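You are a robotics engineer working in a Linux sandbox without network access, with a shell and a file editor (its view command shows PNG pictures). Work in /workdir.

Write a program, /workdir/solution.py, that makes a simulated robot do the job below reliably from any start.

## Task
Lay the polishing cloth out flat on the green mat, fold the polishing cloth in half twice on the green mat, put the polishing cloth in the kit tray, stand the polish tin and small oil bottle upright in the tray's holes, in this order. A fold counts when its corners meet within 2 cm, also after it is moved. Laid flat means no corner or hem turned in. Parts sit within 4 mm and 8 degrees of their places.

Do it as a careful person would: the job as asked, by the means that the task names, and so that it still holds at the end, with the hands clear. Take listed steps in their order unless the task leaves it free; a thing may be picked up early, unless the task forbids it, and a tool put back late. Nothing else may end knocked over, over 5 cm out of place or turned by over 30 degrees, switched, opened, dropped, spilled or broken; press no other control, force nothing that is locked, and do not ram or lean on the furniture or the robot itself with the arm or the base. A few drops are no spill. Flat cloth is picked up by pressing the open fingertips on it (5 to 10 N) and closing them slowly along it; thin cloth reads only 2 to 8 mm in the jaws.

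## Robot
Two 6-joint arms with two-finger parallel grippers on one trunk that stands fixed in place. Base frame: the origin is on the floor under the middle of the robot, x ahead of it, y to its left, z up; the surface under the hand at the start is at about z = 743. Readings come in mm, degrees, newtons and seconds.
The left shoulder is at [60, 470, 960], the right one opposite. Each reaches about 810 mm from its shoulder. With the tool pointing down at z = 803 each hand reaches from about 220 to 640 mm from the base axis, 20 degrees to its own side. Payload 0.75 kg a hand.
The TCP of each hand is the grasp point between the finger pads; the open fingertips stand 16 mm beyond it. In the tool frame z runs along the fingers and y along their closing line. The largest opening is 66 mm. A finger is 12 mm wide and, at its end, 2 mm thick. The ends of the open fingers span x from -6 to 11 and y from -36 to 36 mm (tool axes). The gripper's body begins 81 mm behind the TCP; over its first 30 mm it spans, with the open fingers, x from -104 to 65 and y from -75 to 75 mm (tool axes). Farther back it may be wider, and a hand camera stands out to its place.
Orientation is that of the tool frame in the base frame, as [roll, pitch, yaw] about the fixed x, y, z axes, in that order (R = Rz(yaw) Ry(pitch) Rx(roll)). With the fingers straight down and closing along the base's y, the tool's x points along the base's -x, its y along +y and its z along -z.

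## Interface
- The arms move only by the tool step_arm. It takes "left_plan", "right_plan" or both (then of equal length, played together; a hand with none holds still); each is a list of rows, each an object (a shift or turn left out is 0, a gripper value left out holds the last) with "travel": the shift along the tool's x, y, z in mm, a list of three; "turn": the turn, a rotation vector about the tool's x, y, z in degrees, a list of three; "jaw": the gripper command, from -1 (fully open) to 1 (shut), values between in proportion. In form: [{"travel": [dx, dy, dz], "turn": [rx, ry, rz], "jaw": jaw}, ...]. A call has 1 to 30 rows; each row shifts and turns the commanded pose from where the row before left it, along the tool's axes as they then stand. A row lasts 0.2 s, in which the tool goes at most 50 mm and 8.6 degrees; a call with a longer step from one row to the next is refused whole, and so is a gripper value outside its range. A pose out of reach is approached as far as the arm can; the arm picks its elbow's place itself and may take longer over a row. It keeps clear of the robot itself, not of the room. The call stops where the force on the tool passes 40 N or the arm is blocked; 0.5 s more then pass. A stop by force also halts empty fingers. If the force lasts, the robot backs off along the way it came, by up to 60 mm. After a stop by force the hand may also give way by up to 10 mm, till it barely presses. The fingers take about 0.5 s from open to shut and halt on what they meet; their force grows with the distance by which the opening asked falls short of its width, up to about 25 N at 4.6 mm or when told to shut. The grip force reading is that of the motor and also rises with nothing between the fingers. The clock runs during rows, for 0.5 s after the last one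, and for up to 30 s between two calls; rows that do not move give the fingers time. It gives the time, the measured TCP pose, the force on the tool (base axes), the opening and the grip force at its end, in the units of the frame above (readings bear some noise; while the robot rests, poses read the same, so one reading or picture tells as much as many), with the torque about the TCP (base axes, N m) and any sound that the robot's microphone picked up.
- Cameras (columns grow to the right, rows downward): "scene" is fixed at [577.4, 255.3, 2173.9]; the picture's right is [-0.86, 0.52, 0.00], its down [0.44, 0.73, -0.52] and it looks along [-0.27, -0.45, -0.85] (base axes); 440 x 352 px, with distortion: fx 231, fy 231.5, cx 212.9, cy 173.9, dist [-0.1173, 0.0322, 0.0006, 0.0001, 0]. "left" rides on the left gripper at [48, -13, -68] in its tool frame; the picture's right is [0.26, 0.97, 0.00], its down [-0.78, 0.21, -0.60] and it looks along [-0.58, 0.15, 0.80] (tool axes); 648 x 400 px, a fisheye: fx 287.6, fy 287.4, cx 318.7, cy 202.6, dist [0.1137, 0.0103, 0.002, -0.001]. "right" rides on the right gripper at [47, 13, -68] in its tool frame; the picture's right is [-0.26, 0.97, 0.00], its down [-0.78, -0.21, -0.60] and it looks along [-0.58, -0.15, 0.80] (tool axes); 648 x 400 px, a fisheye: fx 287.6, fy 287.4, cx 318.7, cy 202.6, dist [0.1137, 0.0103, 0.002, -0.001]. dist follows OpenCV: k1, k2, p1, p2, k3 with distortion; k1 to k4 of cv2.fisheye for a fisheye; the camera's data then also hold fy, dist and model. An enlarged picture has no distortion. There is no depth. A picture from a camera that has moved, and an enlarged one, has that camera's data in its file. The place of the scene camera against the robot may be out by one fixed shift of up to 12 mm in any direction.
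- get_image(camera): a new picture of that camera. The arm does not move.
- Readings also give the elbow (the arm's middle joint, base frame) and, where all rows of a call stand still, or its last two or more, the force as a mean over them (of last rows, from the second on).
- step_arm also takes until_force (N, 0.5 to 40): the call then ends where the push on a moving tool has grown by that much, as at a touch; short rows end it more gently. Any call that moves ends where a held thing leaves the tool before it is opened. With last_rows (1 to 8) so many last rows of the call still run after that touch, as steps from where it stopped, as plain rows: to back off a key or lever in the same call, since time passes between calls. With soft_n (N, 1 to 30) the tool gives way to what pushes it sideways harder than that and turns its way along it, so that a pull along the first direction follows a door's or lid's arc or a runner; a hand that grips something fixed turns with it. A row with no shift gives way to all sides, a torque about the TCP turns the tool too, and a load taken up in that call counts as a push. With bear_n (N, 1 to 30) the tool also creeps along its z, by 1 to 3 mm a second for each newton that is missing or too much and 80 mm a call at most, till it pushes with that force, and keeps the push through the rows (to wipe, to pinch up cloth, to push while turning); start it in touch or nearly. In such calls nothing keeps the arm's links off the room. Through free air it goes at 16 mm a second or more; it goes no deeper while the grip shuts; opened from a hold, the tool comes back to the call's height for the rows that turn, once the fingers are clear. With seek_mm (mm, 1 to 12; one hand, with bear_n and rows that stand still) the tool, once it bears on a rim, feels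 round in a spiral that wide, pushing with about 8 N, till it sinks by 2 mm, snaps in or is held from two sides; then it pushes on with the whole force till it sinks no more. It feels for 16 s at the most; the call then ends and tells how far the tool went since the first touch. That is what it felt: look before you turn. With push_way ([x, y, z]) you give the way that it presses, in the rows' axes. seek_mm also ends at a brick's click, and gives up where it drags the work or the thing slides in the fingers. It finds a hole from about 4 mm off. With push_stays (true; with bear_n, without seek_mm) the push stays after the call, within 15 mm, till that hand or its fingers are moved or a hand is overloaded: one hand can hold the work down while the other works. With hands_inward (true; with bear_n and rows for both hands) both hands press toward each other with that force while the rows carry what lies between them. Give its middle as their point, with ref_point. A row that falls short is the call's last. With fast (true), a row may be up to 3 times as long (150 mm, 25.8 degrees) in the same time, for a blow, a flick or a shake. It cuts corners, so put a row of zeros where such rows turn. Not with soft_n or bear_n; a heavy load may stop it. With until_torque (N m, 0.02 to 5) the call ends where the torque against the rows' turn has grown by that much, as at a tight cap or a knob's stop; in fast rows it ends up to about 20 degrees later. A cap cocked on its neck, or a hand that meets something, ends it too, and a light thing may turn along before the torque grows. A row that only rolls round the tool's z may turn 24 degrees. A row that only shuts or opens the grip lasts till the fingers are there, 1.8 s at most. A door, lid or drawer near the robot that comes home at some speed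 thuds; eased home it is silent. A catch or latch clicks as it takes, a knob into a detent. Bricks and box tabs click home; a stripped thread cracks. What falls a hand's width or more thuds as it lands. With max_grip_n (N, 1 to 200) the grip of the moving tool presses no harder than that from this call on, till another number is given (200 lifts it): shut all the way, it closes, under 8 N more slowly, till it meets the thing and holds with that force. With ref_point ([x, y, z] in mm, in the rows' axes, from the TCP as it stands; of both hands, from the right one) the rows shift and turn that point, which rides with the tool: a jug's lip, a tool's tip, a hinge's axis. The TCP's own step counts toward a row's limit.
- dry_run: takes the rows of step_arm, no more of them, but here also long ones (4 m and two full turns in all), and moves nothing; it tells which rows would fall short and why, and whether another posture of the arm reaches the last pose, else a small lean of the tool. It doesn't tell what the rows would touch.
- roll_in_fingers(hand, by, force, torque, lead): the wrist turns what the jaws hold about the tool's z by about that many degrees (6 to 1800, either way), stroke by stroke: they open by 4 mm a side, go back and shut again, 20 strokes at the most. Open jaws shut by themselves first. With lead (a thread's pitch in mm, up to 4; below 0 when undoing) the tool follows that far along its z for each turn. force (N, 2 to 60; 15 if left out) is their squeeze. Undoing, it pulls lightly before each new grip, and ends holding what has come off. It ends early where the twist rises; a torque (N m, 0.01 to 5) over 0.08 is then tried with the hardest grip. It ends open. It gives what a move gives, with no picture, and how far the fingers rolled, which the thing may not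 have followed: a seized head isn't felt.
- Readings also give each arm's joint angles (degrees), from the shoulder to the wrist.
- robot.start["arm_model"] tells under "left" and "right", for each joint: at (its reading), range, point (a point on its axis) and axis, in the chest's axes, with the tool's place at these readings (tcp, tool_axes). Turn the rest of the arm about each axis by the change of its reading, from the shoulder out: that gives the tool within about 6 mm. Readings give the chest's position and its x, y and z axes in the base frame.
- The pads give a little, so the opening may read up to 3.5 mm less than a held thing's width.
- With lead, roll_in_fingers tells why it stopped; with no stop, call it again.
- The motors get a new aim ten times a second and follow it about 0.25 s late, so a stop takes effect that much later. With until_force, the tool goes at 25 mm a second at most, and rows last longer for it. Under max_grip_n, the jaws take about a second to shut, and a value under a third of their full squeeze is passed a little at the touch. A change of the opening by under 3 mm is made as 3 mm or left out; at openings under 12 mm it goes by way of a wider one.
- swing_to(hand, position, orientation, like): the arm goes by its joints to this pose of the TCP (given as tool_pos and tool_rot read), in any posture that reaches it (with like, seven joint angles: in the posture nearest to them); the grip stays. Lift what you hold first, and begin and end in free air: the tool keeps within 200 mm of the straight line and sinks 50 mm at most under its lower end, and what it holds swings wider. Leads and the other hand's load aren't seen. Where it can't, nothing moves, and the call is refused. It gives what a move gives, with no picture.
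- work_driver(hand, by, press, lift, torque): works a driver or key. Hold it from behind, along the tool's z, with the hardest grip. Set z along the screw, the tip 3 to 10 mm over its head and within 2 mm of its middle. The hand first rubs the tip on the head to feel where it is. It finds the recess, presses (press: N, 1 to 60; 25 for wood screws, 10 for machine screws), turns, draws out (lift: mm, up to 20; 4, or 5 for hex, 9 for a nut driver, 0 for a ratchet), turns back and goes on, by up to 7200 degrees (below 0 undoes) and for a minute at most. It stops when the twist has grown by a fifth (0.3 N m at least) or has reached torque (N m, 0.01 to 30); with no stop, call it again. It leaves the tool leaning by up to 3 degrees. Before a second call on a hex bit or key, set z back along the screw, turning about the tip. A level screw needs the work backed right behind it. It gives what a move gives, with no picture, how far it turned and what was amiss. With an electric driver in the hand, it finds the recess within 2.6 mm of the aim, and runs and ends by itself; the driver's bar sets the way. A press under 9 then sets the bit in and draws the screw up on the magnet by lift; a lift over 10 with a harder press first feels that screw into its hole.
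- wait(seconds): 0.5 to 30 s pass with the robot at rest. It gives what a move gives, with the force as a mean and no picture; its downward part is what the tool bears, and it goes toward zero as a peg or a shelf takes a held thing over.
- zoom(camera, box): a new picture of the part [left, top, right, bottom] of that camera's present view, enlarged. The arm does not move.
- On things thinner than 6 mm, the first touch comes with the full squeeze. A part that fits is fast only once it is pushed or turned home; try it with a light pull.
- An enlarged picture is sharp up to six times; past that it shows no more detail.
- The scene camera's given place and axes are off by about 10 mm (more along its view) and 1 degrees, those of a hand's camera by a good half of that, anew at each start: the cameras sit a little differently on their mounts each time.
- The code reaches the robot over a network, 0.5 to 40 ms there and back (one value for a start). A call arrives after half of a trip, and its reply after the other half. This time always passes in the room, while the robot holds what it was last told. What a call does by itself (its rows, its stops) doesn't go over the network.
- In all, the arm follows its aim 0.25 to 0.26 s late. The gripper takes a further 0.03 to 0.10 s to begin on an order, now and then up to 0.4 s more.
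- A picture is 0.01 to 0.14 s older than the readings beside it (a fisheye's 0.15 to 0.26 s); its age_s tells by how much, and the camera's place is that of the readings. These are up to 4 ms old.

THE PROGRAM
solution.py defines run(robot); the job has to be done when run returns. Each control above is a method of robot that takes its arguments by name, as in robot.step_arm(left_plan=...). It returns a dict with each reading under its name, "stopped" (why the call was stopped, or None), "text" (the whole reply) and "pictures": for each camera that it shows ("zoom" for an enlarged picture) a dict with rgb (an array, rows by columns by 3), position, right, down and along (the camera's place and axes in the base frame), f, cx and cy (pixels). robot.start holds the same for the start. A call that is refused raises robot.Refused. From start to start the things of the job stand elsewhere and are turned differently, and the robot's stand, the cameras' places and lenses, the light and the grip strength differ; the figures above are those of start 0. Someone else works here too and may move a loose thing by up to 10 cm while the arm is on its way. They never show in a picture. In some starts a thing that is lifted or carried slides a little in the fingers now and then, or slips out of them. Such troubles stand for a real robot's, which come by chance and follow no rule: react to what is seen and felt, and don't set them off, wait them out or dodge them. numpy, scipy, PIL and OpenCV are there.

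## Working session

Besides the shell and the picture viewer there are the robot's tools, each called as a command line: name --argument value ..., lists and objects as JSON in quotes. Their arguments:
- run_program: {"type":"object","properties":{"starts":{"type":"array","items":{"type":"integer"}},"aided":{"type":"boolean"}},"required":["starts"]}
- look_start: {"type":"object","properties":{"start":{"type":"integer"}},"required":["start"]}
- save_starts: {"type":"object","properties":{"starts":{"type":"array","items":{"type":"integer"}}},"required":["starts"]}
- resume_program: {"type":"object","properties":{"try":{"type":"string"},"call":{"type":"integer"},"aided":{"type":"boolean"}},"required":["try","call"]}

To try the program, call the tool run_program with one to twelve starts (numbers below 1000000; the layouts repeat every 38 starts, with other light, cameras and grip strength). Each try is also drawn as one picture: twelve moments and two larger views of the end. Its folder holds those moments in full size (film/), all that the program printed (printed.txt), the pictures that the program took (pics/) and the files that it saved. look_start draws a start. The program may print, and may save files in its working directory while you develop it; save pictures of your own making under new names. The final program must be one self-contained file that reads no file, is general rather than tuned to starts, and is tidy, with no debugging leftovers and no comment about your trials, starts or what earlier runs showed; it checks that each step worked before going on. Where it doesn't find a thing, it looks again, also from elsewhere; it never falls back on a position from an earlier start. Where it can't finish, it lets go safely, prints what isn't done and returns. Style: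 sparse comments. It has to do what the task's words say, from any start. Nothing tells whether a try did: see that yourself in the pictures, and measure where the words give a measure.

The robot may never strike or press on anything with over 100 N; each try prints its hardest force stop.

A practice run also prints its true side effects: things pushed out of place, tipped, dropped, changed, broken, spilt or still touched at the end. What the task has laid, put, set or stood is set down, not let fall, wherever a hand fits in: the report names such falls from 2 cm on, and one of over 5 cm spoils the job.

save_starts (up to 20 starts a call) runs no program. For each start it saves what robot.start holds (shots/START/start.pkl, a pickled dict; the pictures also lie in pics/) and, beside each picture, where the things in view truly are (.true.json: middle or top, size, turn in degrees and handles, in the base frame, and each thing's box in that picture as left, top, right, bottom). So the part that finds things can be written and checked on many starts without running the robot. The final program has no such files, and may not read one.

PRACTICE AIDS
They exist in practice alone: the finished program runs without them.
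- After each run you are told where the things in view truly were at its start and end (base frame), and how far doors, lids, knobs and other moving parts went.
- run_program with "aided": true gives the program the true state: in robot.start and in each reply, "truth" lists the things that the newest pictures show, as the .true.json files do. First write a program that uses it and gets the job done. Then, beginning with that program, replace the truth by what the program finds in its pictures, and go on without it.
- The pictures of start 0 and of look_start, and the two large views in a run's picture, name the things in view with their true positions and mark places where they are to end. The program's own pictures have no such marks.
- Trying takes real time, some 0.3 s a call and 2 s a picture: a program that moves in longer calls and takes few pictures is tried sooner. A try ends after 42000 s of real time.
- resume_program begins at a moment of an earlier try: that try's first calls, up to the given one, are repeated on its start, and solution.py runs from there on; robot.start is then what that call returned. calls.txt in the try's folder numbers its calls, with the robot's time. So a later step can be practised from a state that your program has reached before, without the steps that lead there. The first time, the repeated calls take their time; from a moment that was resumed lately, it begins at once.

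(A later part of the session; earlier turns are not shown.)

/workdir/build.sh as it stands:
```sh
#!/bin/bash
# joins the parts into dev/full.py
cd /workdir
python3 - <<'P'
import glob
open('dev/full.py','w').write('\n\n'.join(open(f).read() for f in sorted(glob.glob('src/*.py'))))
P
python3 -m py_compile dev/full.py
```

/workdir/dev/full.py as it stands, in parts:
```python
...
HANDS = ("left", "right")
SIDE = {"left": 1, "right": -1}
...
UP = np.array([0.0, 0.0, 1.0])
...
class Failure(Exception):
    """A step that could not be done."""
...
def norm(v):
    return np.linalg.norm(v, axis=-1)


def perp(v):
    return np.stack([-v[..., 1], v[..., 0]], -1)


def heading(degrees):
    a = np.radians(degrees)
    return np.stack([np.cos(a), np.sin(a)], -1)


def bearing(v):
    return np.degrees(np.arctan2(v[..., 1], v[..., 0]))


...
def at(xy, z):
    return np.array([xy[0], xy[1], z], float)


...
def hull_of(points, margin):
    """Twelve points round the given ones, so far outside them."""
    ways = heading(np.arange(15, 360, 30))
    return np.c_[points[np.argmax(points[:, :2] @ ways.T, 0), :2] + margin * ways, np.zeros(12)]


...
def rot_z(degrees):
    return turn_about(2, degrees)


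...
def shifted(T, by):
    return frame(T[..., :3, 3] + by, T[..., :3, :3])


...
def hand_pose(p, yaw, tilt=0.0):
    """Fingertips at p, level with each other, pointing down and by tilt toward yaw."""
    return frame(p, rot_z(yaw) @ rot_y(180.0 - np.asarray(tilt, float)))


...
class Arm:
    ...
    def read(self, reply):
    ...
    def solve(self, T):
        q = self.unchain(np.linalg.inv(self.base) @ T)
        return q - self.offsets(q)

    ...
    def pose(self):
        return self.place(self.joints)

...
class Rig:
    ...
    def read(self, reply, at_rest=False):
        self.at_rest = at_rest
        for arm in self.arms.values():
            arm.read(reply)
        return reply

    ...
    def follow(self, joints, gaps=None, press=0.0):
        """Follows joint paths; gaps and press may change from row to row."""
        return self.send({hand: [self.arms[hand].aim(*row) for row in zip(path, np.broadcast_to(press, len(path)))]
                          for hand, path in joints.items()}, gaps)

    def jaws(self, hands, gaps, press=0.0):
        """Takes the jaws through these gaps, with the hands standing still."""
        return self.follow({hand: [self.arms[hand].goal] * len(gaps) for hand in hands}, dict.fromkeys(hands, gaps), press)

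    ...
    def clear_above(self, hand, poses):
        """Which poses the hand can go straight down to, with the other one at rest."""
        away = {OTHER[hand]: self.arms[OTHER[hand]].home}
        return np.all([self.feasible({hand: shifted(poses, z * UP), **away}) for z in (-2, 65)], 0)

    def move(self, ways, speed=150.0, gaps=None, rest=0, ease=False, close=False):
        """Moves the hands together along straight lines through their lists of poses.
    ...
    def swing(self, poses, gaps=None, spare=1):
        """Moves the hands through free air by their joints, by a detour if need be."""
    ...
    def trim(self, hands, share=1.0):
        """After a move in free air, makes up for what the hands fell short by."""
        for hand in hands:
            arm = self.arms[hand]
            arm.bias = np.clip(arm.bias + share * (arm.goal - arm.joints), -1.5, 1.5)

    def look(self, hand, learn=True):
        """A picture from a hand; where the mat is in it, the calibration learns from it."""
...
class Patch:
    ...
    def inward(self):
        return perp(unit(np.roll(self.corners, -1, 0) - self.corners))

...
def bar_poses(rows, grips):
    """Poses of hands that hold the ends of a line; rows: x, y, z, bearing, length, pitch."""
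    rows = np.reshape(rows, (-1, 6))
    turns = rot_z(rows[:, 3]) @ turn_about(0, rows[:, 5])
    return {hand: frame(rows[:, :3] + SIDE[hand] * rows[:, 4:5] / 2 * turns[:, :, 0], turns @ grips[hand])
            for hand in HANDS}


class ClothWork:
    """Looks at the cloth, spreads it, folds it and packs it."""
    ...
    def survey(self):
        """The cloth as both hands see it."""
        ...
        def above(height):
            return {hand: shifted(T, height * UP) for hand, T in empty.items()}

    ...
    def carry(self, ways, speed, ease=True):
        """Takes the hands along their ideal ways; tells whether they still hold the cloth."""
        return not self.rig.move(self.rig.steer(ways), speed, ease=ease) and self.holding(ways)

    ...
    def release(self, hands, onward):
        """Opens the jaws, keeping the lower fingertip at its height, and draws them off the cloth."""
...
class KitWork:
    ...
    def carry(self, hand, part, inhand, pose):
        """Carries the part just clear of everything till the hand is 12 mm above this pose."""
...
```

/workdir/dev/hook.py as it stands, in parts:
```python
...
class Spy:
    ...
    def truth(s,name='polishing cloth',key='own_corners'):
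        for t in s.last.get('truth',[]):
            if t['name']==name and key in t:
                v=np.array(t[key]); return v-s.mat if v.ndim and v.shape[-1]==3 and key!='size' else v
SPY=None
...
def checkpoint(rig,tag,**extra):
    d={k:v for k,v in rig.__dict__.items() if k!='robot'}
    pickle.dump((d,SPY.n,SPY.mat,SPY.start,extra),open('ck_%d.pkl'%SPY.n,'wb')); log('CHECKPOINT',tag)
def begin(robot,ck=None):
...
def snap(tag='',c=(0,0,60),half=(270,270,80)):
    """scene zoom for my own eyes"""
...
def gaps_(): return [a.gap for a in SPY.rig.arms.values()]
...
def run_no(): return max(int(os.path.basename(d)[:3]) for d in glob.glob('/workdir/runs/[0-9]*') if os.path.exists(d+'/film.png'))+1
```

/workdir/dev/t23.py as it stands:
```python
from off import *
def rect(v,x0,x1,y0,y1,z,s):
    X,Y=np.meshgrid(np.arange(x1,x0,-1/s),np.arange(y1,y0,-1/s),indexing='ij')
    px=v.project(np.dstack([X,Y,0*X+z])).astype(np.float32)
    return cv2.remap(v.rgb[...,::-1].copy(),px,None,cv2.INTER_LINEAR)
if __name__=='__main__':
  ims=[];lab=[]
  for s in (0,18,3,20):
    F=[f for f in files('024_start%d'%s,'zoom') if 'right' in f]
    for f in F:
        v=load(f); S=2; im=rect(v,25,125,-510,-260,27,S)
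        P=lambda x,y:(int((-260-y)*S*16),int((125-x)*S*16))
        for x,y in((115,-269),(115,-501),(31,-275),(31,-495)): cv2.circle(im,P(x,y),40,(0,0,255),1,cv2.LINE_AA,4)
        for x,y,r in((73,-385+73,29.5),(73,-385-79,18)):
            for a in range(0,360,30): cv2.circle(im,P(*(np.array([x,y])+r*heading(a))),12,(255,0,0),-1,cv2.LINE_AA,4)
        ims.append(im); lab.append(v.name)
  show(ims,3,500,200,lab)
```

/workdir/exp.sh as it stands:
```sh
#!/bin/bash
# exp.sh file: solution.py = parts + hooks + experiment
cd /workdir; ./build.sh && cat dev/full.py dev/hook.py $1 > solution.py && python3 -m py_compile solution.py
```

```bash
cd /workdir; cat src/g_kitsight.py src/h_kit.py; cat dev/e20.py; cat dev/e21.py
```

```text
# ---------------------------------------------------------------- seeing the kit

BENCH = -3.0
TRAY_TOP = 27.0
TRAY_FLOOR = 2.0
HOLE_DEPTH = 14.0
TRAY_HALF = np.array([155.0, 116.0])
WELL = np.array([-39.0, 0.0, 0.0])
WELL_HALF = np.array([110.0, 110.0])


class Part:
    """A round thing that stands upright, known by the colours along some of its rings."""

    def __init__(self, name, radius, height, grip, hole, play, rings):
        self.name, self.radius, self.height, self.grip = name, radius, height, grip
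        self.hole, self.play, self.rings = at(hole, TRAY_TOP), play, rings

    def find(self, view, near=None, within=25.0, held=False):
        """The middle of the part's foot, or None."""
        red = np.clip((-view.over_red - 0.25) / 0.6, 0, 1) * (view.over_blue < 0.7)
        brown = np.clip((-view.over_red - 0.12) / 0.25, 0, 1) * np.clip((view.over_red + 1.2) / 0.2, 0, 1)
        grey = np.exp(-(view.over_red ** 2 + (view.over_blue - 0.15) ** 2) / 0.2 ** 2)
        layers = {"red": red, "brown": brown, "grey": grey}
        layers.update({"not " + colour: 1 - layer for colour, layer in layers.items()})

        def score(feet, _=None):
            facing = bearing(view.pose[:3, 3] - feet)[:, None]
            shares = []
            for colour, rings in self.rings.items():
                z, radius, angle = np.array([(z, radius, side * angle) for z, radius, *arc in rings
                                             for angle in np.arange(*arc, 12) for side in (-1, 1)]).T
                ring = radius[:, None] * heading(facing + angle)
                points = feet[:, None] + np.dstack([ring, np.broadcast_to(z, ring.shape[:2])])
                shares.append(view.sample(layers[colour], points).mean(1))
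            return np.prod(shares, 0)

        colour, rings = next(iter(self.rings.items()))
        level = BENCH if near is None else near[2]
        seen = view.ground(np.argwhere(grow(layers[colour] > 0.7, 3))[::3, ::-1], level + rings[0][0])
        cells = np.unique(np.round(seen[norm(seen - view.pose[:3, 3]) < 700, :2] / 12), axis=0)
        cells = np.unique((4 * cells[:, None] + np.argwhere(np.ones((9, 9))) - 4).reshape(-1, 2), axis=0)
        feet = np.c_[3 * cells, np.where((near is None) & (np.abs(3 * cells) < MAT_HALF).all(1), 0, level)]
        feet = feet if near is None else feet[norm(feet - near) < within]
        if not len(feet):
            return None
        foot, quality = climb(score, feet[np.argmax(score(feet))], [1, 1, 1.5 * held], [1.5, 1, 0.6, 0.4, 0.2])
        return foot if quality > (0.36 if near is None else 0.2) else None


# rings by colour: height, radius, and arc to either side of the direction toward the camera
TIN = Part("polish tin", 27.5, 28.0, 17.0, (111.3, 72.5), 2.0, {
    "red": [(28, 21, 6, 180), (28, 23, 6, 180), (28, 23.9, 6, 180)],
    "not red": [(28, 24.9, 6, 180), (28, 26, 6, 180)]})
BOTTLE = Part("small oil bottle", 16.0, 75.0, 30.0, (111.3, -82.0), 1.5, {
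    "brown": [(55, 12.5, 6, 115), (60, 10.8, 6, 100), (48.5, 15.5, 6, 55)],
    "grey": [(75, 8.6, 6, 180), (64.5, 9.2, 6, 75), (45.5, 16, 6, 55), (43, 16, 6, 55)],
    "not grey": [(75, 10.3, 114, 180), (61.5, 9.8, 6, 70)],
    "not brown": [(50, 16.5, 70, 130), (45.5, 16, 6, 60), (64, 9.2, 6, 75)]})


def tray_edges(eye):
    """Points on the tray's edges in its own frame, the way off the wood, and which are its outline."""
    points, normals = [], []
    for centre, half in ((np.zeros(2), TRAY_HALF), (WELL[:2], -WELL_HALF)):
        for normal in np.round(heading(np.arange(4) * 90)):
            points.append(centre + half * (normal + perp(normal) * np.linspace(-0.95, 0.95, 30)[:, None]))
            normals.append(np.tile(normal, (30, 1)))
    for part in (TIN, BOTTLE):
        normals.append(heading(np.arange(30) * 12))
        points.append(part.hole[:2] - (part.radius + part.play) * normals[-1])
    points, normals = np.vstack(points), np.vstack(normals)
    outline = np.arange(len(points)) < 120
    walls = outline & (((eye[:2] - points) * normals).sum(1) > 0)
    return np.c_[points, np.where(walls, BENCH, TRAY_TOP)], np.c_[normals, np.zeros(len(points))], outline


def fit_tray(view, guess, scales, steps):
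    """The tray's pose near a guess, and the share of its edges that are seen there."""
    points, normals, outline = tray_edges(apply(np.linalg.inv(guess), view.pose[:3, 3]))

    def score(moves, step):
        poses = guess @ frame(moves[:, :3], rot_z(moves[:, 3]))
        sides = [(points + side * max(0.7 * step, 0.5) * normals) @ np.swapaxes(poses[:, :3, :3], 1, 2)
                 + poses[:, None, :3, 3] for side in (-1, 1)]
        colour = np.diff([view.sample(view.over_red, side[:, outline]) for side in sides], axis=0)[0]
        shade = -np.diff([view.sample(view.light, side[:, ~outline]) for side in sides], axis=0)[0]
        return np.tanh(np.maximum(np.c_[colour, shade], 0) / 0.2).mean(1)

    move, quality = climb(score, np.zeros(4), scales, steps)
    return guess @ frame(at(move, 0), rot_z(move[3])), quality


def find_tray(view):
    """The tray's pose, with x toward its holes, from a view of all of it; or None."""
    wood = shrink((np.hypot(view.over_red + 0.17, 0.6 * (view.over_blue - 0.36)) < 0.15) & (view.light > 3.9), 1)
    if not wood.any():
        return None
    labels, _ = ndimage.label(grow(wood, 5))
    pixels = np.argwhere(grow(wood & (labels == np.argmax(np.bincount(labels[wood]))), 1))[:, ::-1]
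    centre, size, angle = cv2.minAreaRect(view.ground(pixels, TRAY_TOP)[:, :2].astype(np.float32))
    if np.abs(np.sort(size)[::-1] - 2 * TRAY_HALF).max() > 35:
        return None
    fits = [fit_tray(view, frame(at(centre, 0), rot_z(angle + 90 * (size[1] > size[0]) + turn)),
                     [1, 1, 0, 0.25], [5, 3, 1.5, 0.8, 0.4]) for turn in (0, 180)]
    pose, quality = max(fits, key=lambda fit: fit[1])
    return pose if quality > 0.4 else None
# ---------------------------------------------------------------- packing the tin and the bottle

class KitWork:
    """Finds the tray and the parts, and stands the parts in their holes."""

    # where to look, in turn: middle and half size
    AREAS = [((0, 310), (230, 60)), ((0, -370), (200, 130)), ((0, 0), (230, 230)), ((-130, 330), (130, 130)),
             ((150, 330), (150, 130)), ((-80, -420), (170, 200)), ((100, -420), (220, 200)), ((300, 0), (90, 300))]

    def __init__(self, rig):
        self.rig = rig
        self.arms = rig.arms
        self.feet = {}
        self.tray = None
        self.relay = at(np.clip(rig.front - [70, 0], 60 - MAT_HALF, MAT_HALF - 60), 0)

    def views(self, areas):
        for centre, half in areas:
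            hand = self.rig.nearer(centre)
            self.rig.withdraw([OTHER[hand]])
            view = self.rig.inspect(hand, box_of(centre, half))
            if view:
                yield view

    def note(self, part, foot):
        self.feet[part] = foot
        self.rig.things[part.name] = (foot[:2], np.full(2, part.radius), foot[2] + part.height)

    def locate(self, *parts):
        """Looks for the parts where they were last seen, then all over the bench."""
        missing = list(parts)
        for view in self.views([(self.feet[part], (110, 110)) for part in parts if part in self.feet] + self.AREAS):
            for part in missing[:]:
                foot = part.find(view)
                if foot is not None:
                    self.note(part, foot)
                    missing.remove(part)
            if not missing:
                return
        raise Failure(f"the {missing[0].name} was not found standing on the bench")

    def locate_tray(self):
        last = [] if self.tray is None else [(self.tray[:2, 3], self.rig.things["tray"][1] + 27)]
        for view in self.views(last + sorted(self.AREAS, key=lambda area: area[0][1] >= 0)):
            self.tray = find_tray(view)
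            if self.tray is not None:
                self.rig.things["tray"] = (self.tray[:2, 3], np.abs(self.tray[:2, :2]) @ TRAY_HALF - 12, TRAY_TOP)
                return
        raise Failure("the kit tray was not found")

    def grip_poses(self, hand, part, goal):
        """Hand poses that hold the part where it stands and with its foot at goal; or None."""
        arm, rise = self.arms[hand], part.grip * UP
        turns, tilts = (a.ravel() for a in np.meshgrid(np.arange(-120, 121, 15), np.arange(0, 41, 5)))
        picks = hand_pose(self.feet[part] + rise, arm.outward(self.feet[part]) + turns, tilts)
        drops = hand_pose(goal + rise, arm.outward(goal), tilts)
        self.rig.things.pop(part.name)
        ok = self.rig.clear_above(hand, picks) & self.rig.clear_above(hand, drops)
        cost = tilts / 10 + (turns / 70) ** 2 - np.minimum(self.rig.room(hand, arm.solve(picks)), 45) / 8
        self.note(part, self.feet[part])
        best = np.argmin(cost + 99 * ~ok)
        return (picks[best], drops[best]) if ok[best] else None

    def grasp(self, hand, part, pose):
        """Grips the part; returns its foot's place in the hand, or None."""
        rig, arm = self.rig, self.arms[hand]
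        over = shifted(pose, (part.height - part.grip + 14) * UP)
        rig.swing({hand: shifted(over, 45 * UP)}, {hand: FULL_GAP})
        rig.settle(hand, over, 3)
        foot = part.find(rig.look(hand, learn=False), self.feet[part], 15)
        if foot is None:
            return None
        rig.things.pop(part.name)
        rig.settle(hand, shifted(over, foot - self.feet[part]), 1.2)
        if rig.move({hand: shifted(pose, foot - self.feet[part])}, 50, close=True):
            return None
        rig.jaws([hand], 2 * part.radius + np.array([8, 4, 0, -10, -10]))
        return apply(np.linalg.inv(arm.pose), foot) if self.holding(hand, part) else None

    def holding(self, hand, part):
        return abs(self.arms[hand].gap - 2 * part.radius + 1.5) < 5

    def carry(self, hand, part, inhand, pose):
        """Carries the part just clear of everything till the hand is 12 mm above this pose."""
        rig, first = self.rig, self.arms[hand].target
        start, end = apply(first, inhand), apply(pose, inhand)
        ways = []
        for via in [(start + end) / 2, *ring_of(start, 80), *ring_of(end, 80)]:
            feet = np.vstack([np.linspace(a, b, int(norm(b - a) / 15) + 2) for a, b in ((start, via), (via, end))])
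            tops = [top * (norm(np.maximum(np.abs(feet[:, :2] - centre) - half, 0)) < part.radius + 18)
                    for centre, half, top in rig.things.values()]
            feet[:, 2] = ndimage.maximum_filter1d(np.max(tops, 0), 3) + 12
            run = np.r_[0, np.cumsum(norm(np.diff(feet, axis=0)))]
            turns = rot_z(wrap(bearing(pose[:, 1]) - bearing(first[:, 1])) * np.clip((run - 50) / max(run[-1] - 90, 1), 0, 1))
            poses = frame(feet, turns @ first[:3, :3]) @ frame(-inhand)
            ways.append((feet[:, 2].sum() + 20 * feet[:, 2].max() + 1e4 * (~rig.feasible({hand: poses})).sum(), poses))
        stopped = rig.move({hand: min(ways, key=lambda way: way[0])[1]}, 110, ease=True)
        self.feet[part] = apply(self.arms[hand].pose, inhand)
        return not stopped and self.holding(hand, part)

    def set_down(self, hand, part, inhand, pose):
        """Stands the held part on the mat, where both hands reach it."""
        if not self.carry(hand, part, inhand, pose):
            return False
        self.rig.move({hand: shifted(pose, 7 * UP)}, 30)
        self.rig.trim([hand])
        self.rig.move({hand: shifted(pose, -1.5 * UP)}, 20)
        self.feet[part] = at(apply(self.arms[hand].pose, inhand), 0)
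        return True

    def insert(self, hand, part, inhand):
        """Lowers the part from just above its hole into it; tells whether it went down."""
        rig, arm = self.rig, self.arms[hand]
        for attempt in range(4):
            view = rig.look(hand, learn=False)
            foot = part.find(view, apply(arm.pose, inhand), 15, held=True)
            tray, quality = fit_tray(view, self.tray, [1, 1, 0, 0], [1.5, 0.8, 0.4, 0.2])
            if quality < 0.1 or not self.holding(hand, part):
                return False
            inhand = inhand if foot is None else apply(np.linalg.inv(arm.pose), foot)
            rim = shifted(arm.target, apply(tray, part.hole) - apply(arm.target, inhand))
            rig.settle(hand, shifted(rim, 5 * UP), 0.7)
            rig.move({hand: shifted(rim, -7 * UP)}, 20, close=True)
            if arm.pose[2, 3] > rim[2, 3] - 3.5 and attempt:
                rig.seek(hand)
            if arm.pose[2, 3] < rim[2, 3] - 3.5:
                rig.move({hand: shifted(rim, -(HOLE_DEPTH + 2) * UP)}, 20, close=True)
                if arm.pose[2, 3] < rim[2, 3] - HOLE_DEPTH + 5:
                    return True
            rig.move({hand: shifted(rim, 12 * UP)}, 40, close=True)
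        return False

    def let_go(self, hand, part):
        pose = self.arms[hand].target
        self.rig.jaws([hand], [2 * part.radius + 1, 2 * part.radius + 7, FULL_GAP])
        self.rig.move({hand: shifted(pose, (part.height - part.grip + 35) * UP)}, 70, ease=True, close=True)
        self.rig.trim([hand])
        self.note(part, self.feet[part])

    def seated(self, part, view):
        """Whether the view shows the part on the floor of its hole."""
        tray, _ = fit_tray(view, self.tray, [1, 1, 0, 0], [1.5, 0.8, 0.4])
        seat = apply(tray, part.hole) - HOLE_DEPTH * UP
        foot = part.find(view, seat)
        return foot is not None and norm(foot - seat) < part.play + 2

    def stow(self, part):
        """Stands the part in its hole, by way of the mat if the tray's hand cannot reach it."""
        self.locate(part)
        for _ in range(8):
            packer = self.rig.nearer(self.tray[:2, 3])
            hand = packer if self.grip_poses(packer, part, self.relay) else OTHER[packer]
            if hand == packer:
                self.locate_tray()
            hole = apply(self.tray, part.hole)
            poses = self.grip_poses(hand, part, hole if hand == packer else self.relay)
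            if poses is None:
                raise Failure(f"the {part.name} is out of reach")
            self.rig.withdraw([OTHER[hand]])
            inhand = self.grasp(hand, part, poses[0])
            placed = inhand is not None
            if placed and hand == packer:
                placed = self.carry(hand, part, inhand, poses[1])
                if placed and self.insert(hand, part, inhand):
                    self.feet[part] = hole - HOLE_DEPTH * UP
                elif placed:
                    turn = rot_z(self.arms[hand].outward(self.relay) - self.arms[hand].outward(hole))
                    placed = self.set_down(hand, part, inhand, frame(self.relay + part.grip * UP, turn @ poses[1][:3, :3]))
            elif placed:
                placed = self.set_down(hand, part, inhand, poses[1])
            self.let_go(hand, part)
            view = self.rig.look(hand, learn=False)
            self.rig.withdraw([hand])
            if self.seated(part, view):
                return
            if not placed:
                self.locate(part)
        raise Failure(f"the {part.name} could not be stood in its hole")
@guarded
def run(robot):
    global SNAP
    SNAP=False
    rig=begin(robot); rig.calibrate(); true_things(rig); W=ClothWork(rig); W.TRIES=7; K=KitWork(rig); K.tray=frame([-40,-385,0])
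    for cycle in range(2):
        if time.time()-SPY.t0>1000: break
        SNAP=False; P=W.spread(); checkpoint(rig,'flat',P=P); SNAP=True
        if W.attempt(W.fold,P,0):
            P=W.survey(); checkpoint(rig,'strip',P=P)
            if W.attempt(W.fold,P,1,['right']):
                P=W.survey(); K.locate_tray(); checkpoint(rig,'packet',P=P,tray=K.tray)
                if P.area<.3*CLOTH**2 and W.attempt(W.pack,P,K.tray):
                    well=apply(K.tray,WELL); P=Patch([ClothMap(rig.inspect('right',box_of(well,WELL_HALF)),well)]); checkpoint(rig,'packed',P=P,tray=K.tray)
                    if cycle==0 and time.time()-SPY.t0<900: W.attempt(W.unpack,P.centre,K.tray)
                    else: break
@guarded
def run(robot):
    v=[(0,31,4.0),(0,31,2.5),(0,60,4.0),(1,60,8),(1,60,5.5)][run_no()-56]; axis=v[0]
    rig=begin(robot,['040_start10/ck_58.pkl','041_start10/ck_88.pkl'][axis]); W=ClothWork(rig); P=SPY.extra['P']
    W.CREASE_GAP,W.HOLD=v[1:]; W.PRESS=3; h=163-v[1]/2
    W.DESCENT=[(h+55, h+30, 0), (h+5, h-18, 0), (45, 30, -35), (0, 11, -35)]
    _c=W.carry
    def carry(ways,*a):
        _c({h:T[:2] for h,T in ways.items()},*a); rig.read(SPY.wait(seconds=1.5))
        snap('',(*W.bar[:2],90),(180,180,100)); print(v,(SPY.truth()-W.bar[:3]).round().tolist(),gaps_(),[SPY.last[h+'_grip_force'] for h in HANDS])
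        return _c({h:T[2:] for h,T in ways.items()},60)
    W.carry=carry
    if W.attempt(W.fold,P,axis):
        P=W.survey(); checkpoint(rig,'folded',P=P)
```

```bash
cd /workdir; cat dev/t58.py; python3 dev/t58.py 2>&1 | tail -40; cat dev/sp.py; cat runs/060_start10/printed.txt; ls runs/060_start10
```

```text
# sides and diagonals of flat cloths
import sys,glob,re,os,ast,numpy as np
for d in sorted(sum([glob.glob('/workdir/runs/'+p) for p in sys.argv[1].split(',')],[]),key=lambda d:d.split('_')[-1]):
    o=[]
    for l in open(d+'/log.txt'):
        m=re.search(r'\] patch u([\d.]+) (\[.*?\]) b (\[.*?\]).*(\[\[.*\]\])',l)
        if m and float(m[1])<.75:
            C=np.array(ast.literal_eval(m[4]),float); n=np.linalg.norm
            near=sorted(np.argsort(C[:,0])[:2])
            o.append('%s d%d/%d near%d%d'%(n(C-np.roll(C,-1,0),axis=1).round().astype(int),n(C[0]-C[2]),n(C[1]-C[3]),*near))
    if o: print(os.path.basename(d).replace('start',''),*o,sep='  ')
Traceback (most recent call last):
  File "/workdir/dev/t58.py", line 3, in <module>
    for d in sorted(sum([glob.glob('/workdir/runs/'+p) for p in sys.argv[1].split(',')],[]),key=lambda d:d.split('_')[-1]):
                                                                ~~~~~~~~^^^
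IndexError: list index out of range
# compact summary of runs: sp.py 'RUN*' [verbose from fold on]
import sys,glob,re,os,ast,numpy as np
def mis(C,a):
    C=np.array(C,float); D=np.linalg.norm(C[:,None]-C,axis=-1)
    return [int(x) for x in min([D[0,1],D[2,3]],[D[0,3],D[1,2]],key=sum)] if a>.38 else int(D.max())
for d in sorted(sum([glob.glob('/workdir/runs/'+p) for p in sys.argv[1].split(',')],[])):
    o=[]; folding=False
    for l in open(d+'/log.txt'):
        m=re.match(r'\[(\d+) t(\d+) r\d+\] (\w+) ?(.*)',l)
        if not m:
            if re.match(r'[\w.]*(Error|Failure|Refused)',l): o.append(l.strip()[-70:])
            continue
        n,t,k,r=m.groups(); c=lambda s:re.sub(r' +',' ',re.sub(r"[(),']|\.(?=[ \]])|np\.|_(?= )",'',s)).replace('[ ','[')
        if k=='patch':
            u=float(re.match(r'u([\d.]+)',r)[1]); a=float(re.search(r' a(\d\.\d+)',r)[1]); T=re.search(r'\[\[.*\]\]',r)
            if folding: o.append('<%s %s MIS %s>'%(n,c(r[r.index('['):T.start() if T else r.rindex(']')+1]),T and mis(ast.literal_eval(T[0]),a)))
            else: o.append('<%s a%.2f%s>'%(n,a,' u%.1f'%u if u<3 else ''))
        elif k=='pinch': o.append('p'+''.join(re.findall(r'W(\d+)',r))+c(re.search(r'\[.*?\]',r)[0]))
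        elif k=='lay_out': folding=False; o.append('lay'+('' if 'True' in r else 'FAIL')+'/'.join(c(r).split()[1:3]))
        elif k in('fold','pack','trail','unpack','seated','insert','lifts_stack'): folding=k in('fold','pack'); o.append(k+('FAIL' if 'False' in r else ''))
        elif k=='STOP' and 'held thing' not in r: o.append('STOP%s %s'%(n,re.sub(r'^short.*row \d+:','',r)[:50]))
        elif k=='INFEASIBLE': o.append('INF%s %s'%(n,' '.join(re.findall(r'apart -?\d+|m-?\d+ r-?\d+',r))))
    print(os.path.basename(d)[9:]+':',*o,'t'+t)
(1, 60, 5.5) [[77.0, 23.0, -139.0], [70.0, -8.0, -136.0], [67.0, 7.0, -153.0], [64.0, 15.0, -148.0]] [5.5, 5.8] [1.7, 0.8]
calls.txt
ck_116.pkl
film
film.png
log.txt
pics
printed.txt
s
send.pkl
solution.py
v
```

```bash
cd /workdir; python3 dev/t58.py '03*,04*,053*' | cut -c1-200 | tail -30; for r in 041 044 051 052 060 057; do grep -h "patch\|snap" runs/${r}_start10/log.txt | cut -c1-220; done; grep patch runs/040_start10/log.txt | cut -c1-220; python3 -c "import mujoco" ; which gcc cc g++; python3 -c "import numba"
```

```text
053_0  [322 320 321 314] d451/451 near23
030_1  [312 309 319 319] d458/431 near01
035_10  [322 325 307 312] d458/436 near23
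039_10  [320 320 316 318] d465/435 near23  [324 324 323 326] d464/453 near23
038_10  [319 321 315 320] d464/436 near23  [325 313 321 327] d459/449 near23
040_10  [318 321 320 327] d465/444 near23
035_11  [318 323 308 307] d460/427 near23
038_11  [327 326 325 328] d466/456 near23
040_11  [318 323 308 307] d452/435 near01
035_2  [315 313 317 314] d453/437 near12
030_2  [309 319 319 316] d452/439 near01
039_20  [318 318 322 327] d464/444 near23  [322 319 316 321] d463/439 near23
030_20  [316 321 315 319] d463/435 near23
038_20  [318 322 308 321] d461/435 near23  [322 321 309 309] d460/430 near03
035_20  [316 323 315 319] d463/436 near23
040_20  [315 319 312 318] d461/432 near23
053_20  [315 322 317 328] d463/442 near23
039_21  [323 321 318 315] d462/440 near03
040_21  [325 321 328 325] d461/456 near03  [325 324 327 321] d459/458 near03
030_25  [323 318 318 312] d457/441 near03
038_25  [314 311 317 318] d456/434 near12
039_26  [322 299 311 319] d448/435 near23  [326 308 319 327] d452/453 near23
053_26  [323 319 313 321] d461/440 near23  [323 321 322 323] d465/446 near23
035_28  [317 311 318 312] d446/443 near03
038_28  [323 322 317 315] d461/441 near03  [324 319 310 314] d456/439 near12
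039_3  [319 320 307 317] d459/433 near23  [325 326 314 317] d463/443 near23
040_3  [319 322 306 318] d460/433 near23
053_3  [319 323 308 317] d461/434 near23
035_7  [309 306 312 312] d452/423 near01
[88 t128 r136] patch u11.85 [160. 335. 168. 324.] b [1. 4. 7. 0.] r6 s10 a0.51 [100. 100. 100.   4.] [[111, 125, 4], [110, -200, 4], [110, -210, 1], [110, 116, 1]] 0.51
[115 t173 r283] patch u11.88 [160. 197. 190. 180.] b [ 7.  2. 34. 13.] r29 s41 a0.30 [  1. 100.  87.  15.] [[98, 142, 3], [83, 131, 1], [43, 111, 1], [24, 175, 2]] 0.29
[103 t150 r65] snap  [[100, 85, 5], [121, -150, 4], [121, -163, 1], [99, 79, 1]] 0.38 gaps [6.5, 7.3]
[117 t173 r140] patch u11.88 [168. 185. 173. 160.] b [ 9.  2. 13.  5.] r9 s18 a0.27 [  2. 100. 100.   7.] [[79, 145, 10], [90, 128, 1], [78, 154, 1], [64, 155, 7]] 0.27
[105 t154 r109] snap  [[100, 210, 25], [80, 166, 12], [77, 163, 1], [91, 201, 22]] 0.07 gaps [3.0, 3.4]
[118 t174 r169] patch u12.04 [166. 182. 175. 157.] b [ 8.  3. 18.  4.] r14 s19 a0.27 [  2. 100. 100.   5.] [[95, 130, 7], [85, 126, 1], [78, 147, 1], [92, 127, 3]] 0.27
[103 t152 r107] snap  [[95, 209, 26], [98, 157, 31], [101, 192, 12], [91, 194, 27]] 0.07 gaps [6.0, 3.8]
[116 t172 r169] patch u11.51 [166. 170. 178. 165.] b [ 6.  2.  3. 12.] r11 s17 a0.27 [  0. 100. 100.  10.] [[80, 133, 8], [99, 110, 1], [95, 133, 1], [79, 129, 5]] 0.27
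[103 t159 r67] snap  [[95, 201, 24], [88, 170, 27], [85, 185, 10], [82, 193, 15]] 0.06 gaps [5.5, 5.8]
[116 t181 r102] patch u11.57 [167. 174. 164. 165.] b [4. 1. 8. 5.] r6 s11 a0.27 [  1. 100. 100.   6.] [[94, 129, 11], [93, 115, 1], [89, 134, 1], [86, 134, 5]] 0.26
[71 t109 r57] snap  [[161, 126, 27], [173, -194, 26], [152, -207, 25], [147, 117, 27]] 0.1 gaps [2.9, 3.0]
[87 t131 r106] patch u11.83 [160. 337. 167. 324.] b [0. 4. 7. 1.] r6 s10 a0.51 [100. 100. 100.   4.] [[112, 126, 2], [110, -200, 3], [111, -210, 1], [110, 117, 1]] 0.5
[34 t40 r46] patch u13.55 [136. 306. 172. 145.] b [17.  7. 20.  9.] r29 s59 a0.27 [ 34.  43.  41. 100.] [[-48, 78, 10], [-15, -28, 1], [59, -171, 4], [-85, 31, 1]] 0.27
[58 t85 r199] patch u0.53 [323. 319. 326. 322.] b [1. 2. 2. 1.] r5 s7 a0.98 [ 98. 100. 100. 100.] [[222, 201, 3], [210, -117, 2], [-111, -124, 1], [-105, 196, 2]] 0.96
[107 t141 r385] patch u11.67 [163. 324. 164. 332.] b [2. 2. 7. 1.] r5 s15 a0.51 [100. 100. 100.   3.] [[101, 214, 3], [79, -108, 2], [79, -105, 7], [95, 208, 4]] 0.51
[145 t189 r559] patch u12.10 [169. 170. 162. 157.] b [2. 1. 9. 2.] r7 s20 a0.26 [  1. 100. 100.   4.] [[107, -18, 2], [94, -26, 21], [103, -11, 9], [101, -22, 3]] 0.25
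[173 t227 r676] patch u11.71 [168. 165. 162. 167.] b [1. 2. 0. 7.] r6 s12 a0.26 [ 13. 100. 100.  27.] [[-1, -306, 5], [-8, -321, 23], [-2, -305, 11], [-6, -309, 7]] 0.25
[200 t265 r853] patch u15.11 [114. 169. 137. 150.] b [10. 11.  4.  7.] r9 s13 a0.18 [  0.   3. 100.  95.] [[-67, -18, 1], [-70, -12, 15], [-80, -8, 1], [-80, -22, 1]] 0.19
[227 t314 r955] patch u13.63 [276. 186. 265. 135.] b [19. 62.  7.  2.] r44 s82 a0.38 [ 35.  30. 100.  94.] [[93, 37, 27], [-108, 113, 1], [135, 102, 1], [110, 20, 1]] 0.37
[256 t370 r1051] patch u2.93 [314. 335. 328. 285.] b [ 3.  3. 14. 24.] r22 s21 a0.93 [100. 100. 100.  93.] [[196, -113, 3], [-115, -89, 6], [-101, 167, 1], [217, 204, 1]] 0.92
[278 t407 r1129] patch u0.88 [321. 324. 325. 325.] b [ 2.  4.  5. 10.] r8 s10 a0.99 [ 98.  94. 100.  99.] [[-114, -111, 3], [202, -93, 6], [191, 229, 2], [-115, 198, 24]] 0.98
[313 t450 r1210] patch u11.93 [159. 329. 163. 331.] b [4. 1. 4. 5.] r4 s10 a0.50 [ 99. 100. 100.   1.] [[74, -102, 14], [79, -101, 3], [89, 222, 2], [90, 214, 1]] 0.5
[396 t551 r1460] patch u12.13 [170. 178. 165. 156.] b [5. 5. 7. 3.] r5 s25 a0.26 [  3. 100. 100.   2.] [[115, 1, 1], [113, -15, 15], [119, -11, 3], [121, -20, 2]] 0.26
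[420 t588 r1538] patch u11.92 [165. 186. 167. 159.] b [ 5.  4. 10.  3.] r7 s30 a0.27 [  9. 100.  99.  21.] [[-3, -287, 3], [2, -319, 14], [3, -297, 5], [5, -307, 4]] 0.26which: no gcc in (/usr/local/sbin:/usr/local/bin:/usr/sbin:/usr/bin:/sbin:/bin)
which: no cc in (/usr/local/sbin:/usr/local/bin:/usr/sbin:/usr/bin:/sbin:/bin)
which: no g++ in (/usr/local/sbin:/usr/local/bin:/usr/sbin:/usr/bin:/sbin:/bin)
Traceback (most recent call last):
  File "<string>", line 1, in <module>
    import numba
ModuleNotFoundError: No module named 'numba'
```

```bash
cd /workdir; cat dev/t43.py dev/t56.py; ls runs/060_start10/v runs/060_start10/s runs/060_start10/film
```

```text
# surveyed cloth after a logged event with the true corners: t43 'RUN*' event halfx halfy scale cols [which view]
from off import *
from t23 import rect
import re
ims=[];lab=[]; hx,hy,s,cols=map(float,sys.argv[3:7])
for run in sorted(sum([glob.glob('/workdir/runs/'+p) for p in sys.argv[1].split(',')],[])):
    run=os.path.basename(run); F=files(run,'zoom'); on=False
    for l in open('/workdir/runs/%s/log.txt'%run):
        if re.search(r'\] '+sys.argv[2],l): on=True
        m=re.match(r'\[(\d+) .*\] patch u([\d.]+)',l)
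        if m and on:
            on=False; n=int(m[1]); v=load([f for f in F if int(os.path.basename(f)[:4])<=n][-1]); c=ClothMap(v).points(); c=(c.min(0)+c.max(0))/2
            im=cv2.resize(rect(v,c[0]-hx,c[0]+hx,c[1]-hy,c[1]+hy,3,2*s),None,fx=.5,fy=.5,interpolation=cv2.INTER_AREA); T=truth(v)
            for t,col in zip(T if T is not None else [],((255,0,0),(0,0,255),(255,255,255),(255,0,255))):
                u=(int((c[1]+hy-t[1])*s),int((c[0]+hx-t[0])*s)); cv2.circle(im,u,2,col,-1); cv2.putText(im,'%d'%t[2],(u[0]+3,u[1]+11),0,.35,col,1)
            ims.append(im); lab.append('%s/%d'%(run[9:],n))
show(ims,int(cols),int(2*hy*s),int(2*hx*s),lab); print(len(ims))
# t56.py RUN cols w h [regex on stack]  all views
from off import *
import re
F=[f for f in files(sys.argv[1]) if len(sys.argv)<6 or re.search(sys.argv[5],meta(f)['kind']+' '+' '.join(meta(f)['stack'][-2:])+' '+meta(f)['hand'])]
show([cv2.imread(f[:-4]+'.png') for f in F],*map(int,sys.argv[2:5]),[f.split('/')[-3][9:]+'/'+os.path.basename(f)[:-4]+' '+meta(f)['stack'][-1] for f in F]); print(len(F))
runs/060_start10/film:
00_128s.png
01_136s.png
02_136s.png
03_144s.png
04_144s.png
05_157s.png
06_157s.png
07_165s.png
08_165s.png
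09_177s.png
10_177s.png
11_181s.png

runs/060_start10/s:
0103_.png

runs/060_start10/v:
0091_left.pkl
0091_left.png
0092_right.pkl
0092_right.png
0106_left.pkl
0106_left.png
0107_right.pkl
0107_right.png
0113_left.pkl
0113_left.png
0114_right.pkl
0114_right.png
0115_left.pkl
0115_left.png
0116_right.pkl
0116_right.png
```

```bash
cd /workdir; cat > dev/fx.py <<'E'
def ridge(W,poses,gap,hold,press,stride=np.zeros(2)):
    rig=W.rig; above=lambda z:{h:shifted(T,z*UP) for h,T in poses.items()}
    rig.swing(above(65),dict.fromkeys(poses,gap))
    rig.move(above(16),70,dict.fromkeys(poses,gap),rest=1,close=True); rig.trim(poses); rig.move(above(0),30,close=True)
    share=np.arange(1,13)/12
    J={h:W.arms[h].solve(np.array([shifted(T,k*at(stride,0)) for k in share])) for h,T in poses.items()}
    rig.jaws(poses,[gap]*2,[press/2,press]); off=[(W.arms[h].pose-W.arms[h].target)[:3,3].round(1).tolist() for h in poses]
    rig.follow(J,dict.fromkeys(poses,gap+(hold-gap)*share[1::2].repeat(2)),press)
    rig.jaws(poses,[hold]*3,[press,press,0])
    rig.move({h:shifted(T,at(stride,20)) for h,T in poses.items()},60,close=True)
    return off
def ridge_poses(W,P,b,tilt,depth=10,off=0):
    side=np.argmax(P.inward@heading(b-90)); out={}
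    for h in HANDS:
        k=side-2+SIDE[h]; p=P.middles[k]+depth*P.inward[k]+off*P.inward[side]
        for t in tilt+np.array([0,-5,5,-10,10,-15,15,-20,20,25,30,35,-25,-30,-35]):
            T=hand_pose(at(p+4*np.sign(t)*P.inward[k],1+6*abs(np.sin(np.radians(t)))),bearing(P.inward[k]),t)
            if W.rig.clear_above(h,T): out[h]=T; break
        else: raise Failure('no pose '+h)
        if t!=tilt: print(h,'tilt',t)
    return out
def report(tag,W,ahead,o,z=False):
    SPY.get_image(camera='scene'); C=SPY.truth(); R=np.c_[(C[:,:2]-o[:2])@ahead,(C[:,:2]-o[:2])@perp(ahead),C[:,2]-(o[2] if z else 0)]
    print(tag,R.round().astype(int).tolist(),'MIS %.0f'%norm(C[:,None]-C).max(),gaps_())
def lay(W,poses,end,b,way,speed=70,top=185):
    first=W.bar; ahead=heading(b-90)*np.sign(way[0][0])
    grips={h:rot_z(-first[3])@T[:3,:3] for h,T in poses.items()}
    rows=[(*first[:2],120,*first[3:]),(*first[:2],top,*first[3:])]
    W.carry(bar_poses(rows,grips),90); W.rig.read(SPY.wait(seconds=.5)); report('hang',W,heading(first[3]-90),W.bar,True)
    rows=[(*end+s*heading(b-90),z,b,first[4]+1,p) for s,z,p in way]
    W.carry(bar_poses(rows[:1],grips),90); W.rig.read(SPY.wait(seconds=1.0))
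    print('pitch',[round(np.degrees(np.arcsin(abs(a.pose[2,1])))) for a in W.arms.values()],end=' ')
    W.carry(bar_poses(rows[1:],grips),speed)
    W.release(HANDS,-ahead); report('laid',W,ahead,end)
    return ahead
E
cat > dev/e27.py <<'E'
@guarded
def run(robot):
    global SNAP; SNAP=False
    rig=begin(robot,'040_start10/ck_58.pkl'); W=ClothWork(rig); P=SPY.extra['P']
    poses=ridge_poses(W,P,90,20); print(ridge(W,poses,31,2.2,4))
    end=np.array([-10,-60.]); ahead=lay(W,poses,end,165,[(205,178,-35),(150,125,-35),(45,30,-35),(0,11,-35)])
    W.extent=hull_of(end+68*ahead+np.array([a*85*ahead+b*165*perp(ahead) for a in(-1,1) for b in(-1,1)]),20)
    P=W.survey(); checkpoint(rig,'strip',P=P); print(SPY.n)
E
cat dev/fx.py dev/e27.py > /tmp/e.py; ./exp.sh /tmp/e.py
```

```text
(no output)
```

resume_program --try "040_start10" --call 58 --aided true

```text
start 10: the program ran to its end; ended at 134 s after 23 calls; force stops 0; side effects: none; picture: runs/064_start10/film.png
truly, at the start (base frame, mm): polishing cloth middle [373.0, -40.0, 757.0], its own corners [[345.0, 59.0, 753.0], [378.0, -47.0, 744.0], [452.0, -190.0, 747.0], [308.0, 12.0, 744.0]], 27% lying open; green mat top [393.0, -19.0, 743.0], turned -90.0 degrees; kit tray top [314.0, -404.0, 745.0], turned -90.0 degrees; polish tin middle [247.0, 307.0, 754.0], turned 86.0 degrees; small oil bottle middle [528.0, 299.0, 777.0], turned 171.0 degrees; kit tray middle [353.0, -404.0, 755.0], turned -90.0 degrees
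truly, at the end (base frame, mm): polishing cloth middle [403.0, -6.0, 745.0], its own corners [[261.0, 112.0, 747.0], [575.0, 24.0, 749.0], [584.0, 24.0, 744.0], [268.0, 106.0, 744.0]], 51% lying open; green mat top [393.0, -19.0, 743.0], turned -90.0 degrees; kit tray top [314.0, -404.0, 745.0], turned -90.0 degrees; polish tin middle [247.0, 307.0, 754.0], turned 86.0 degrees; small oil bottle middle [528.0, 299.0, 777.0], turned 171.0 degrees; kit tray middle [353.0, -404.0, 755.0], turned -90.0 degrees
[[-1.9, 2.2, 0.0], [-0.2, -0.4, 1.5]]
hang [[19, 164, -153], [16, -156, -154], [-6, -167, -157], [-8, 158, -153]] MIS 332 [1.9, 1.9]
pitch [35, 63] laid [[153, 167, 4], [149, -159, 6], [152, -167, 1], [149, 159, 1]] MIS 335 [25.6, 25.9]
81
```

```bash
cd /workdir; cat > dev/e28.py <<'E'
@guarded
def run(robot):
    global SNAP; SNAP=False
    v=[(35,0,0),(35,25,-35),(0,25,-35)][run_no()-65]; tilt,stride,pitch=v; print(v)
    rig=begin(robot,'064_start10/ck_81.pkl'); W=ClothWork(rig); P=SPY.extra['P']
    poses=ridge_poses(W,P,75,tilt); print(ridge(W,poses,60,5.5,3,stride*heading(-15)))
    for h in HANDS: rig.look(h,False)
    end=np.array([-80,0.]); lay(W,poses,end,90,[(190,165,pitch),(138,115,pitch),(45,30,-35),(0,11,-35)],60)
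    snap('',(0,0,0),(120,120,20))
E
cat dev/fx.py dev/e28.py > /tmp/e.py; ./exp.sh /tmp/e.py
```

```text
(no output)
```

resume_program --try "064_start10" --call 81 --aided true

```text
start 10: the program ran to its end; ended at 176 s after 22 calls; force stops 0; side effects: none; picture: runs/065_start10/film.png
truly, at the start (base frame, mm): polishing cloth middle [373.0, -40.0, 757.0], its own corners [[345.0, 59.0, 753.0], [378.0, -47.0, 744.0], [452.0, -190.0, 747.0], [308.0, 12.0, 744.0]], 27% lying open; green mat top [393.0, -19.0, 743.0], turned -90.0 degrees; kit tray top [314.0, -404.0, 745.0], turned -90.0 degrees; polish tin middle [247.0, 307.0, 754.0], turned 86.0 degrees; small oil bottle middle [528.0, 299.0, 777.0], turned 171.0 degrees; kit tray middle [353.0, -404.0, 755.0], turned -90.0 degrees
truly, at the end (base frame, mm): polishing cloth middle [378.0, -20.0, 747.0], its own corners [[447.0, 62.0, 744.0], [456.0, 55.0, 752.0], [468.0, 54.0, 744.0], [448.0, 58.0, 745.0]], 27% lying open; green mat top [393.0, -19.0, 743.0], turned -90.0 degrees; kit tray top [314.0, -404.0, 745.0], turned -90.0 degrees; polish tin middle [247.0, 307.0, 754.0], turned 86.0 degrees; small oil bottle middle [528.0, 299.0, 777.0], turned 171.0 degrees; kit tray middle [353.0, -404.0, 755.0], turned -90.0 degrees
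(35, 0, 0)
[[1.0, -0.9, 1.8], [2.8, 1.4, 2.3]]
hang [[-16, 83, -141], [20, 76, -141], [-12, 74, -158], [-12, 76, -138]] MIS 36 [5.2, 5.1]
pitch [0, 0] laid [[134, 81, 1], [143, 74, 9], [155, 73, 1], [135, 77, 2]] MIS 22 [26.1, 26.6]
```

resume_program --try "064_start10" --call 81 --aided true

```text
start 10: the program ran to its end; ended at 170 s after 22 calls; force stops 0; side effects: none; picture: runs/066_start10/film.png
truly, at the start (base frame, mm): polishing cloth middle [373.0, -40.0, 757.0], its own corners [[345.0, 59.0, 753.0], [378.0, -47.0, 744.0], [452.0, -190.0, 747.0], [308.0, 12.0, 744.0]], 27% lying open; green mat top [393.0, -19.0, 743.0], turned -90.0 degrees; kit tray top [314.0, -404.0, 745.0], turned -90.0 degrees; polish tin middle [247.0, 307.0, 754.0], turned 86.0 degrees; small oil bottle middle [528.0, 299.0, 777.0], turned 171.0 degrees; kit tray middle [353.0, -404.0, 755.0], turned -90.0 degrees
truly, at the end (base frame, mm): polishing cloth middle [375.0, -21.0, 747.0], its own corners [[450.0, 57.0, 744.0], [451.0, 56.0, 752.0], [463.0, 52.0, 744.0], [453.0, 54.0, 744.0]], 26% lying open; green mat top [393.0, -19.0, 743.0], turned -90.0 degrees; kit tray top [314.0, -404.0, 745.0], turned -90.0 degrees; polish tin middle [247.0, 307.0, 754.0], turned 86.0 degrees; small oil bottle middle [528.0, 299.0, 777.0], turned 171.0 degrees; kit tray middle [353.0, -404.0, 755.0], turned -90.0 degrees
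(35, 25, -35)
[[-0.2, -0.2, 1.6], [2.4, 2.6, 2.3]]
hang [[-21, 75, -144], [21, 70, -139], [-13, 61, -160], [-16, 72, -144]] MIS 43 [10.3, 4.8]
pitch [29, 29] laid [[137, 76, 1], [138, 75, 9], [150, 71, 1], [140, 73, 1]] MIS 15 [26.2, 25.9]
```

resume_program --try "064_start10" --call 81 --aided true

```text
start 10: the program ran to its end; ended at 140 s after 6 calls; force stops 0; side effects: none; picture: runs/067_start10/film.png
truly, at the start (base frame, mm): polishing cloth middle [373.0, -40.0, 757.0], its own corners [[345.0, 59.0, 753.0], [378.0, -47.0, 744.0], [452.0, -190.0, 747.0], [308.0, 12.0, 744.0]], 27% lying open; green mat top [393.0, -19.0, 743.0], turned -90.0 degrees; kit tray top [314.0, -404.0, 745.0], turned -90.0 degrees; polish tin middle [247.0, 307.0, 754.0], turned 86.0 degrees; small oil bottle middle [528.0, 299.0, 777.0], turned 171.0 degrees; kit tray middle [353.0, -404.0, 755.0], turned -90.0 degrees
truly, at the end (base frame, mm): polishing cloth middle [403.0, -6.0, 745.0], its own corners [[261.0, 112.0, 747.0], [575.0, 24.0, 749.0], [584.0, 24.0, 744.0], [268.0, 106.0, 744.0]], 51% lying open; green mat top [393.0, -19.0, 743.0], turned -90.0 degrees; kit tray top [314.0, -404.0, 745.0], turned -90.0 degrees; polish tin middle [247.0, 307.0, 754.0], turned 86.0 degrees; small oil bottle middle [528.0, 299.0, 777.0], turned 171.0 degrees; kit tray middle [353.0, -404.0, 755.0], turned -90.0 degrees
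(0, 25, -35)
EXC Failure('an arm was stopped on its way')
```

```bash
cd /workdir; python3 - <<'E'
import cv2,glob,numpy as np
rows=[]
for r in('065','066'):
    F=sorted(glob.glob(f'runs/{r}_start10/v/*.png'))+glob.glob(f'runs/{r}_start10/s/*.png')
    rows.append(np.hstack([cv2.resize(cv2.imread(f),(520,330)) for f in F]))
cv2.imwrite('pics/a.png',np.vstack(rows))
E
grep -h STOP runs/067_start10/log.txt | head -3
```

```text
[82 t136 r1] STOP short  can: row 5 (row 5: the arm would meet the other arm; short by 4.0 mm and 0.0 degrees)
[85 t138 r3] STOP short  can: row 1 (row 1: the arm would meet the other arm; short by 35.0 mm and 3.0 degrees)
```

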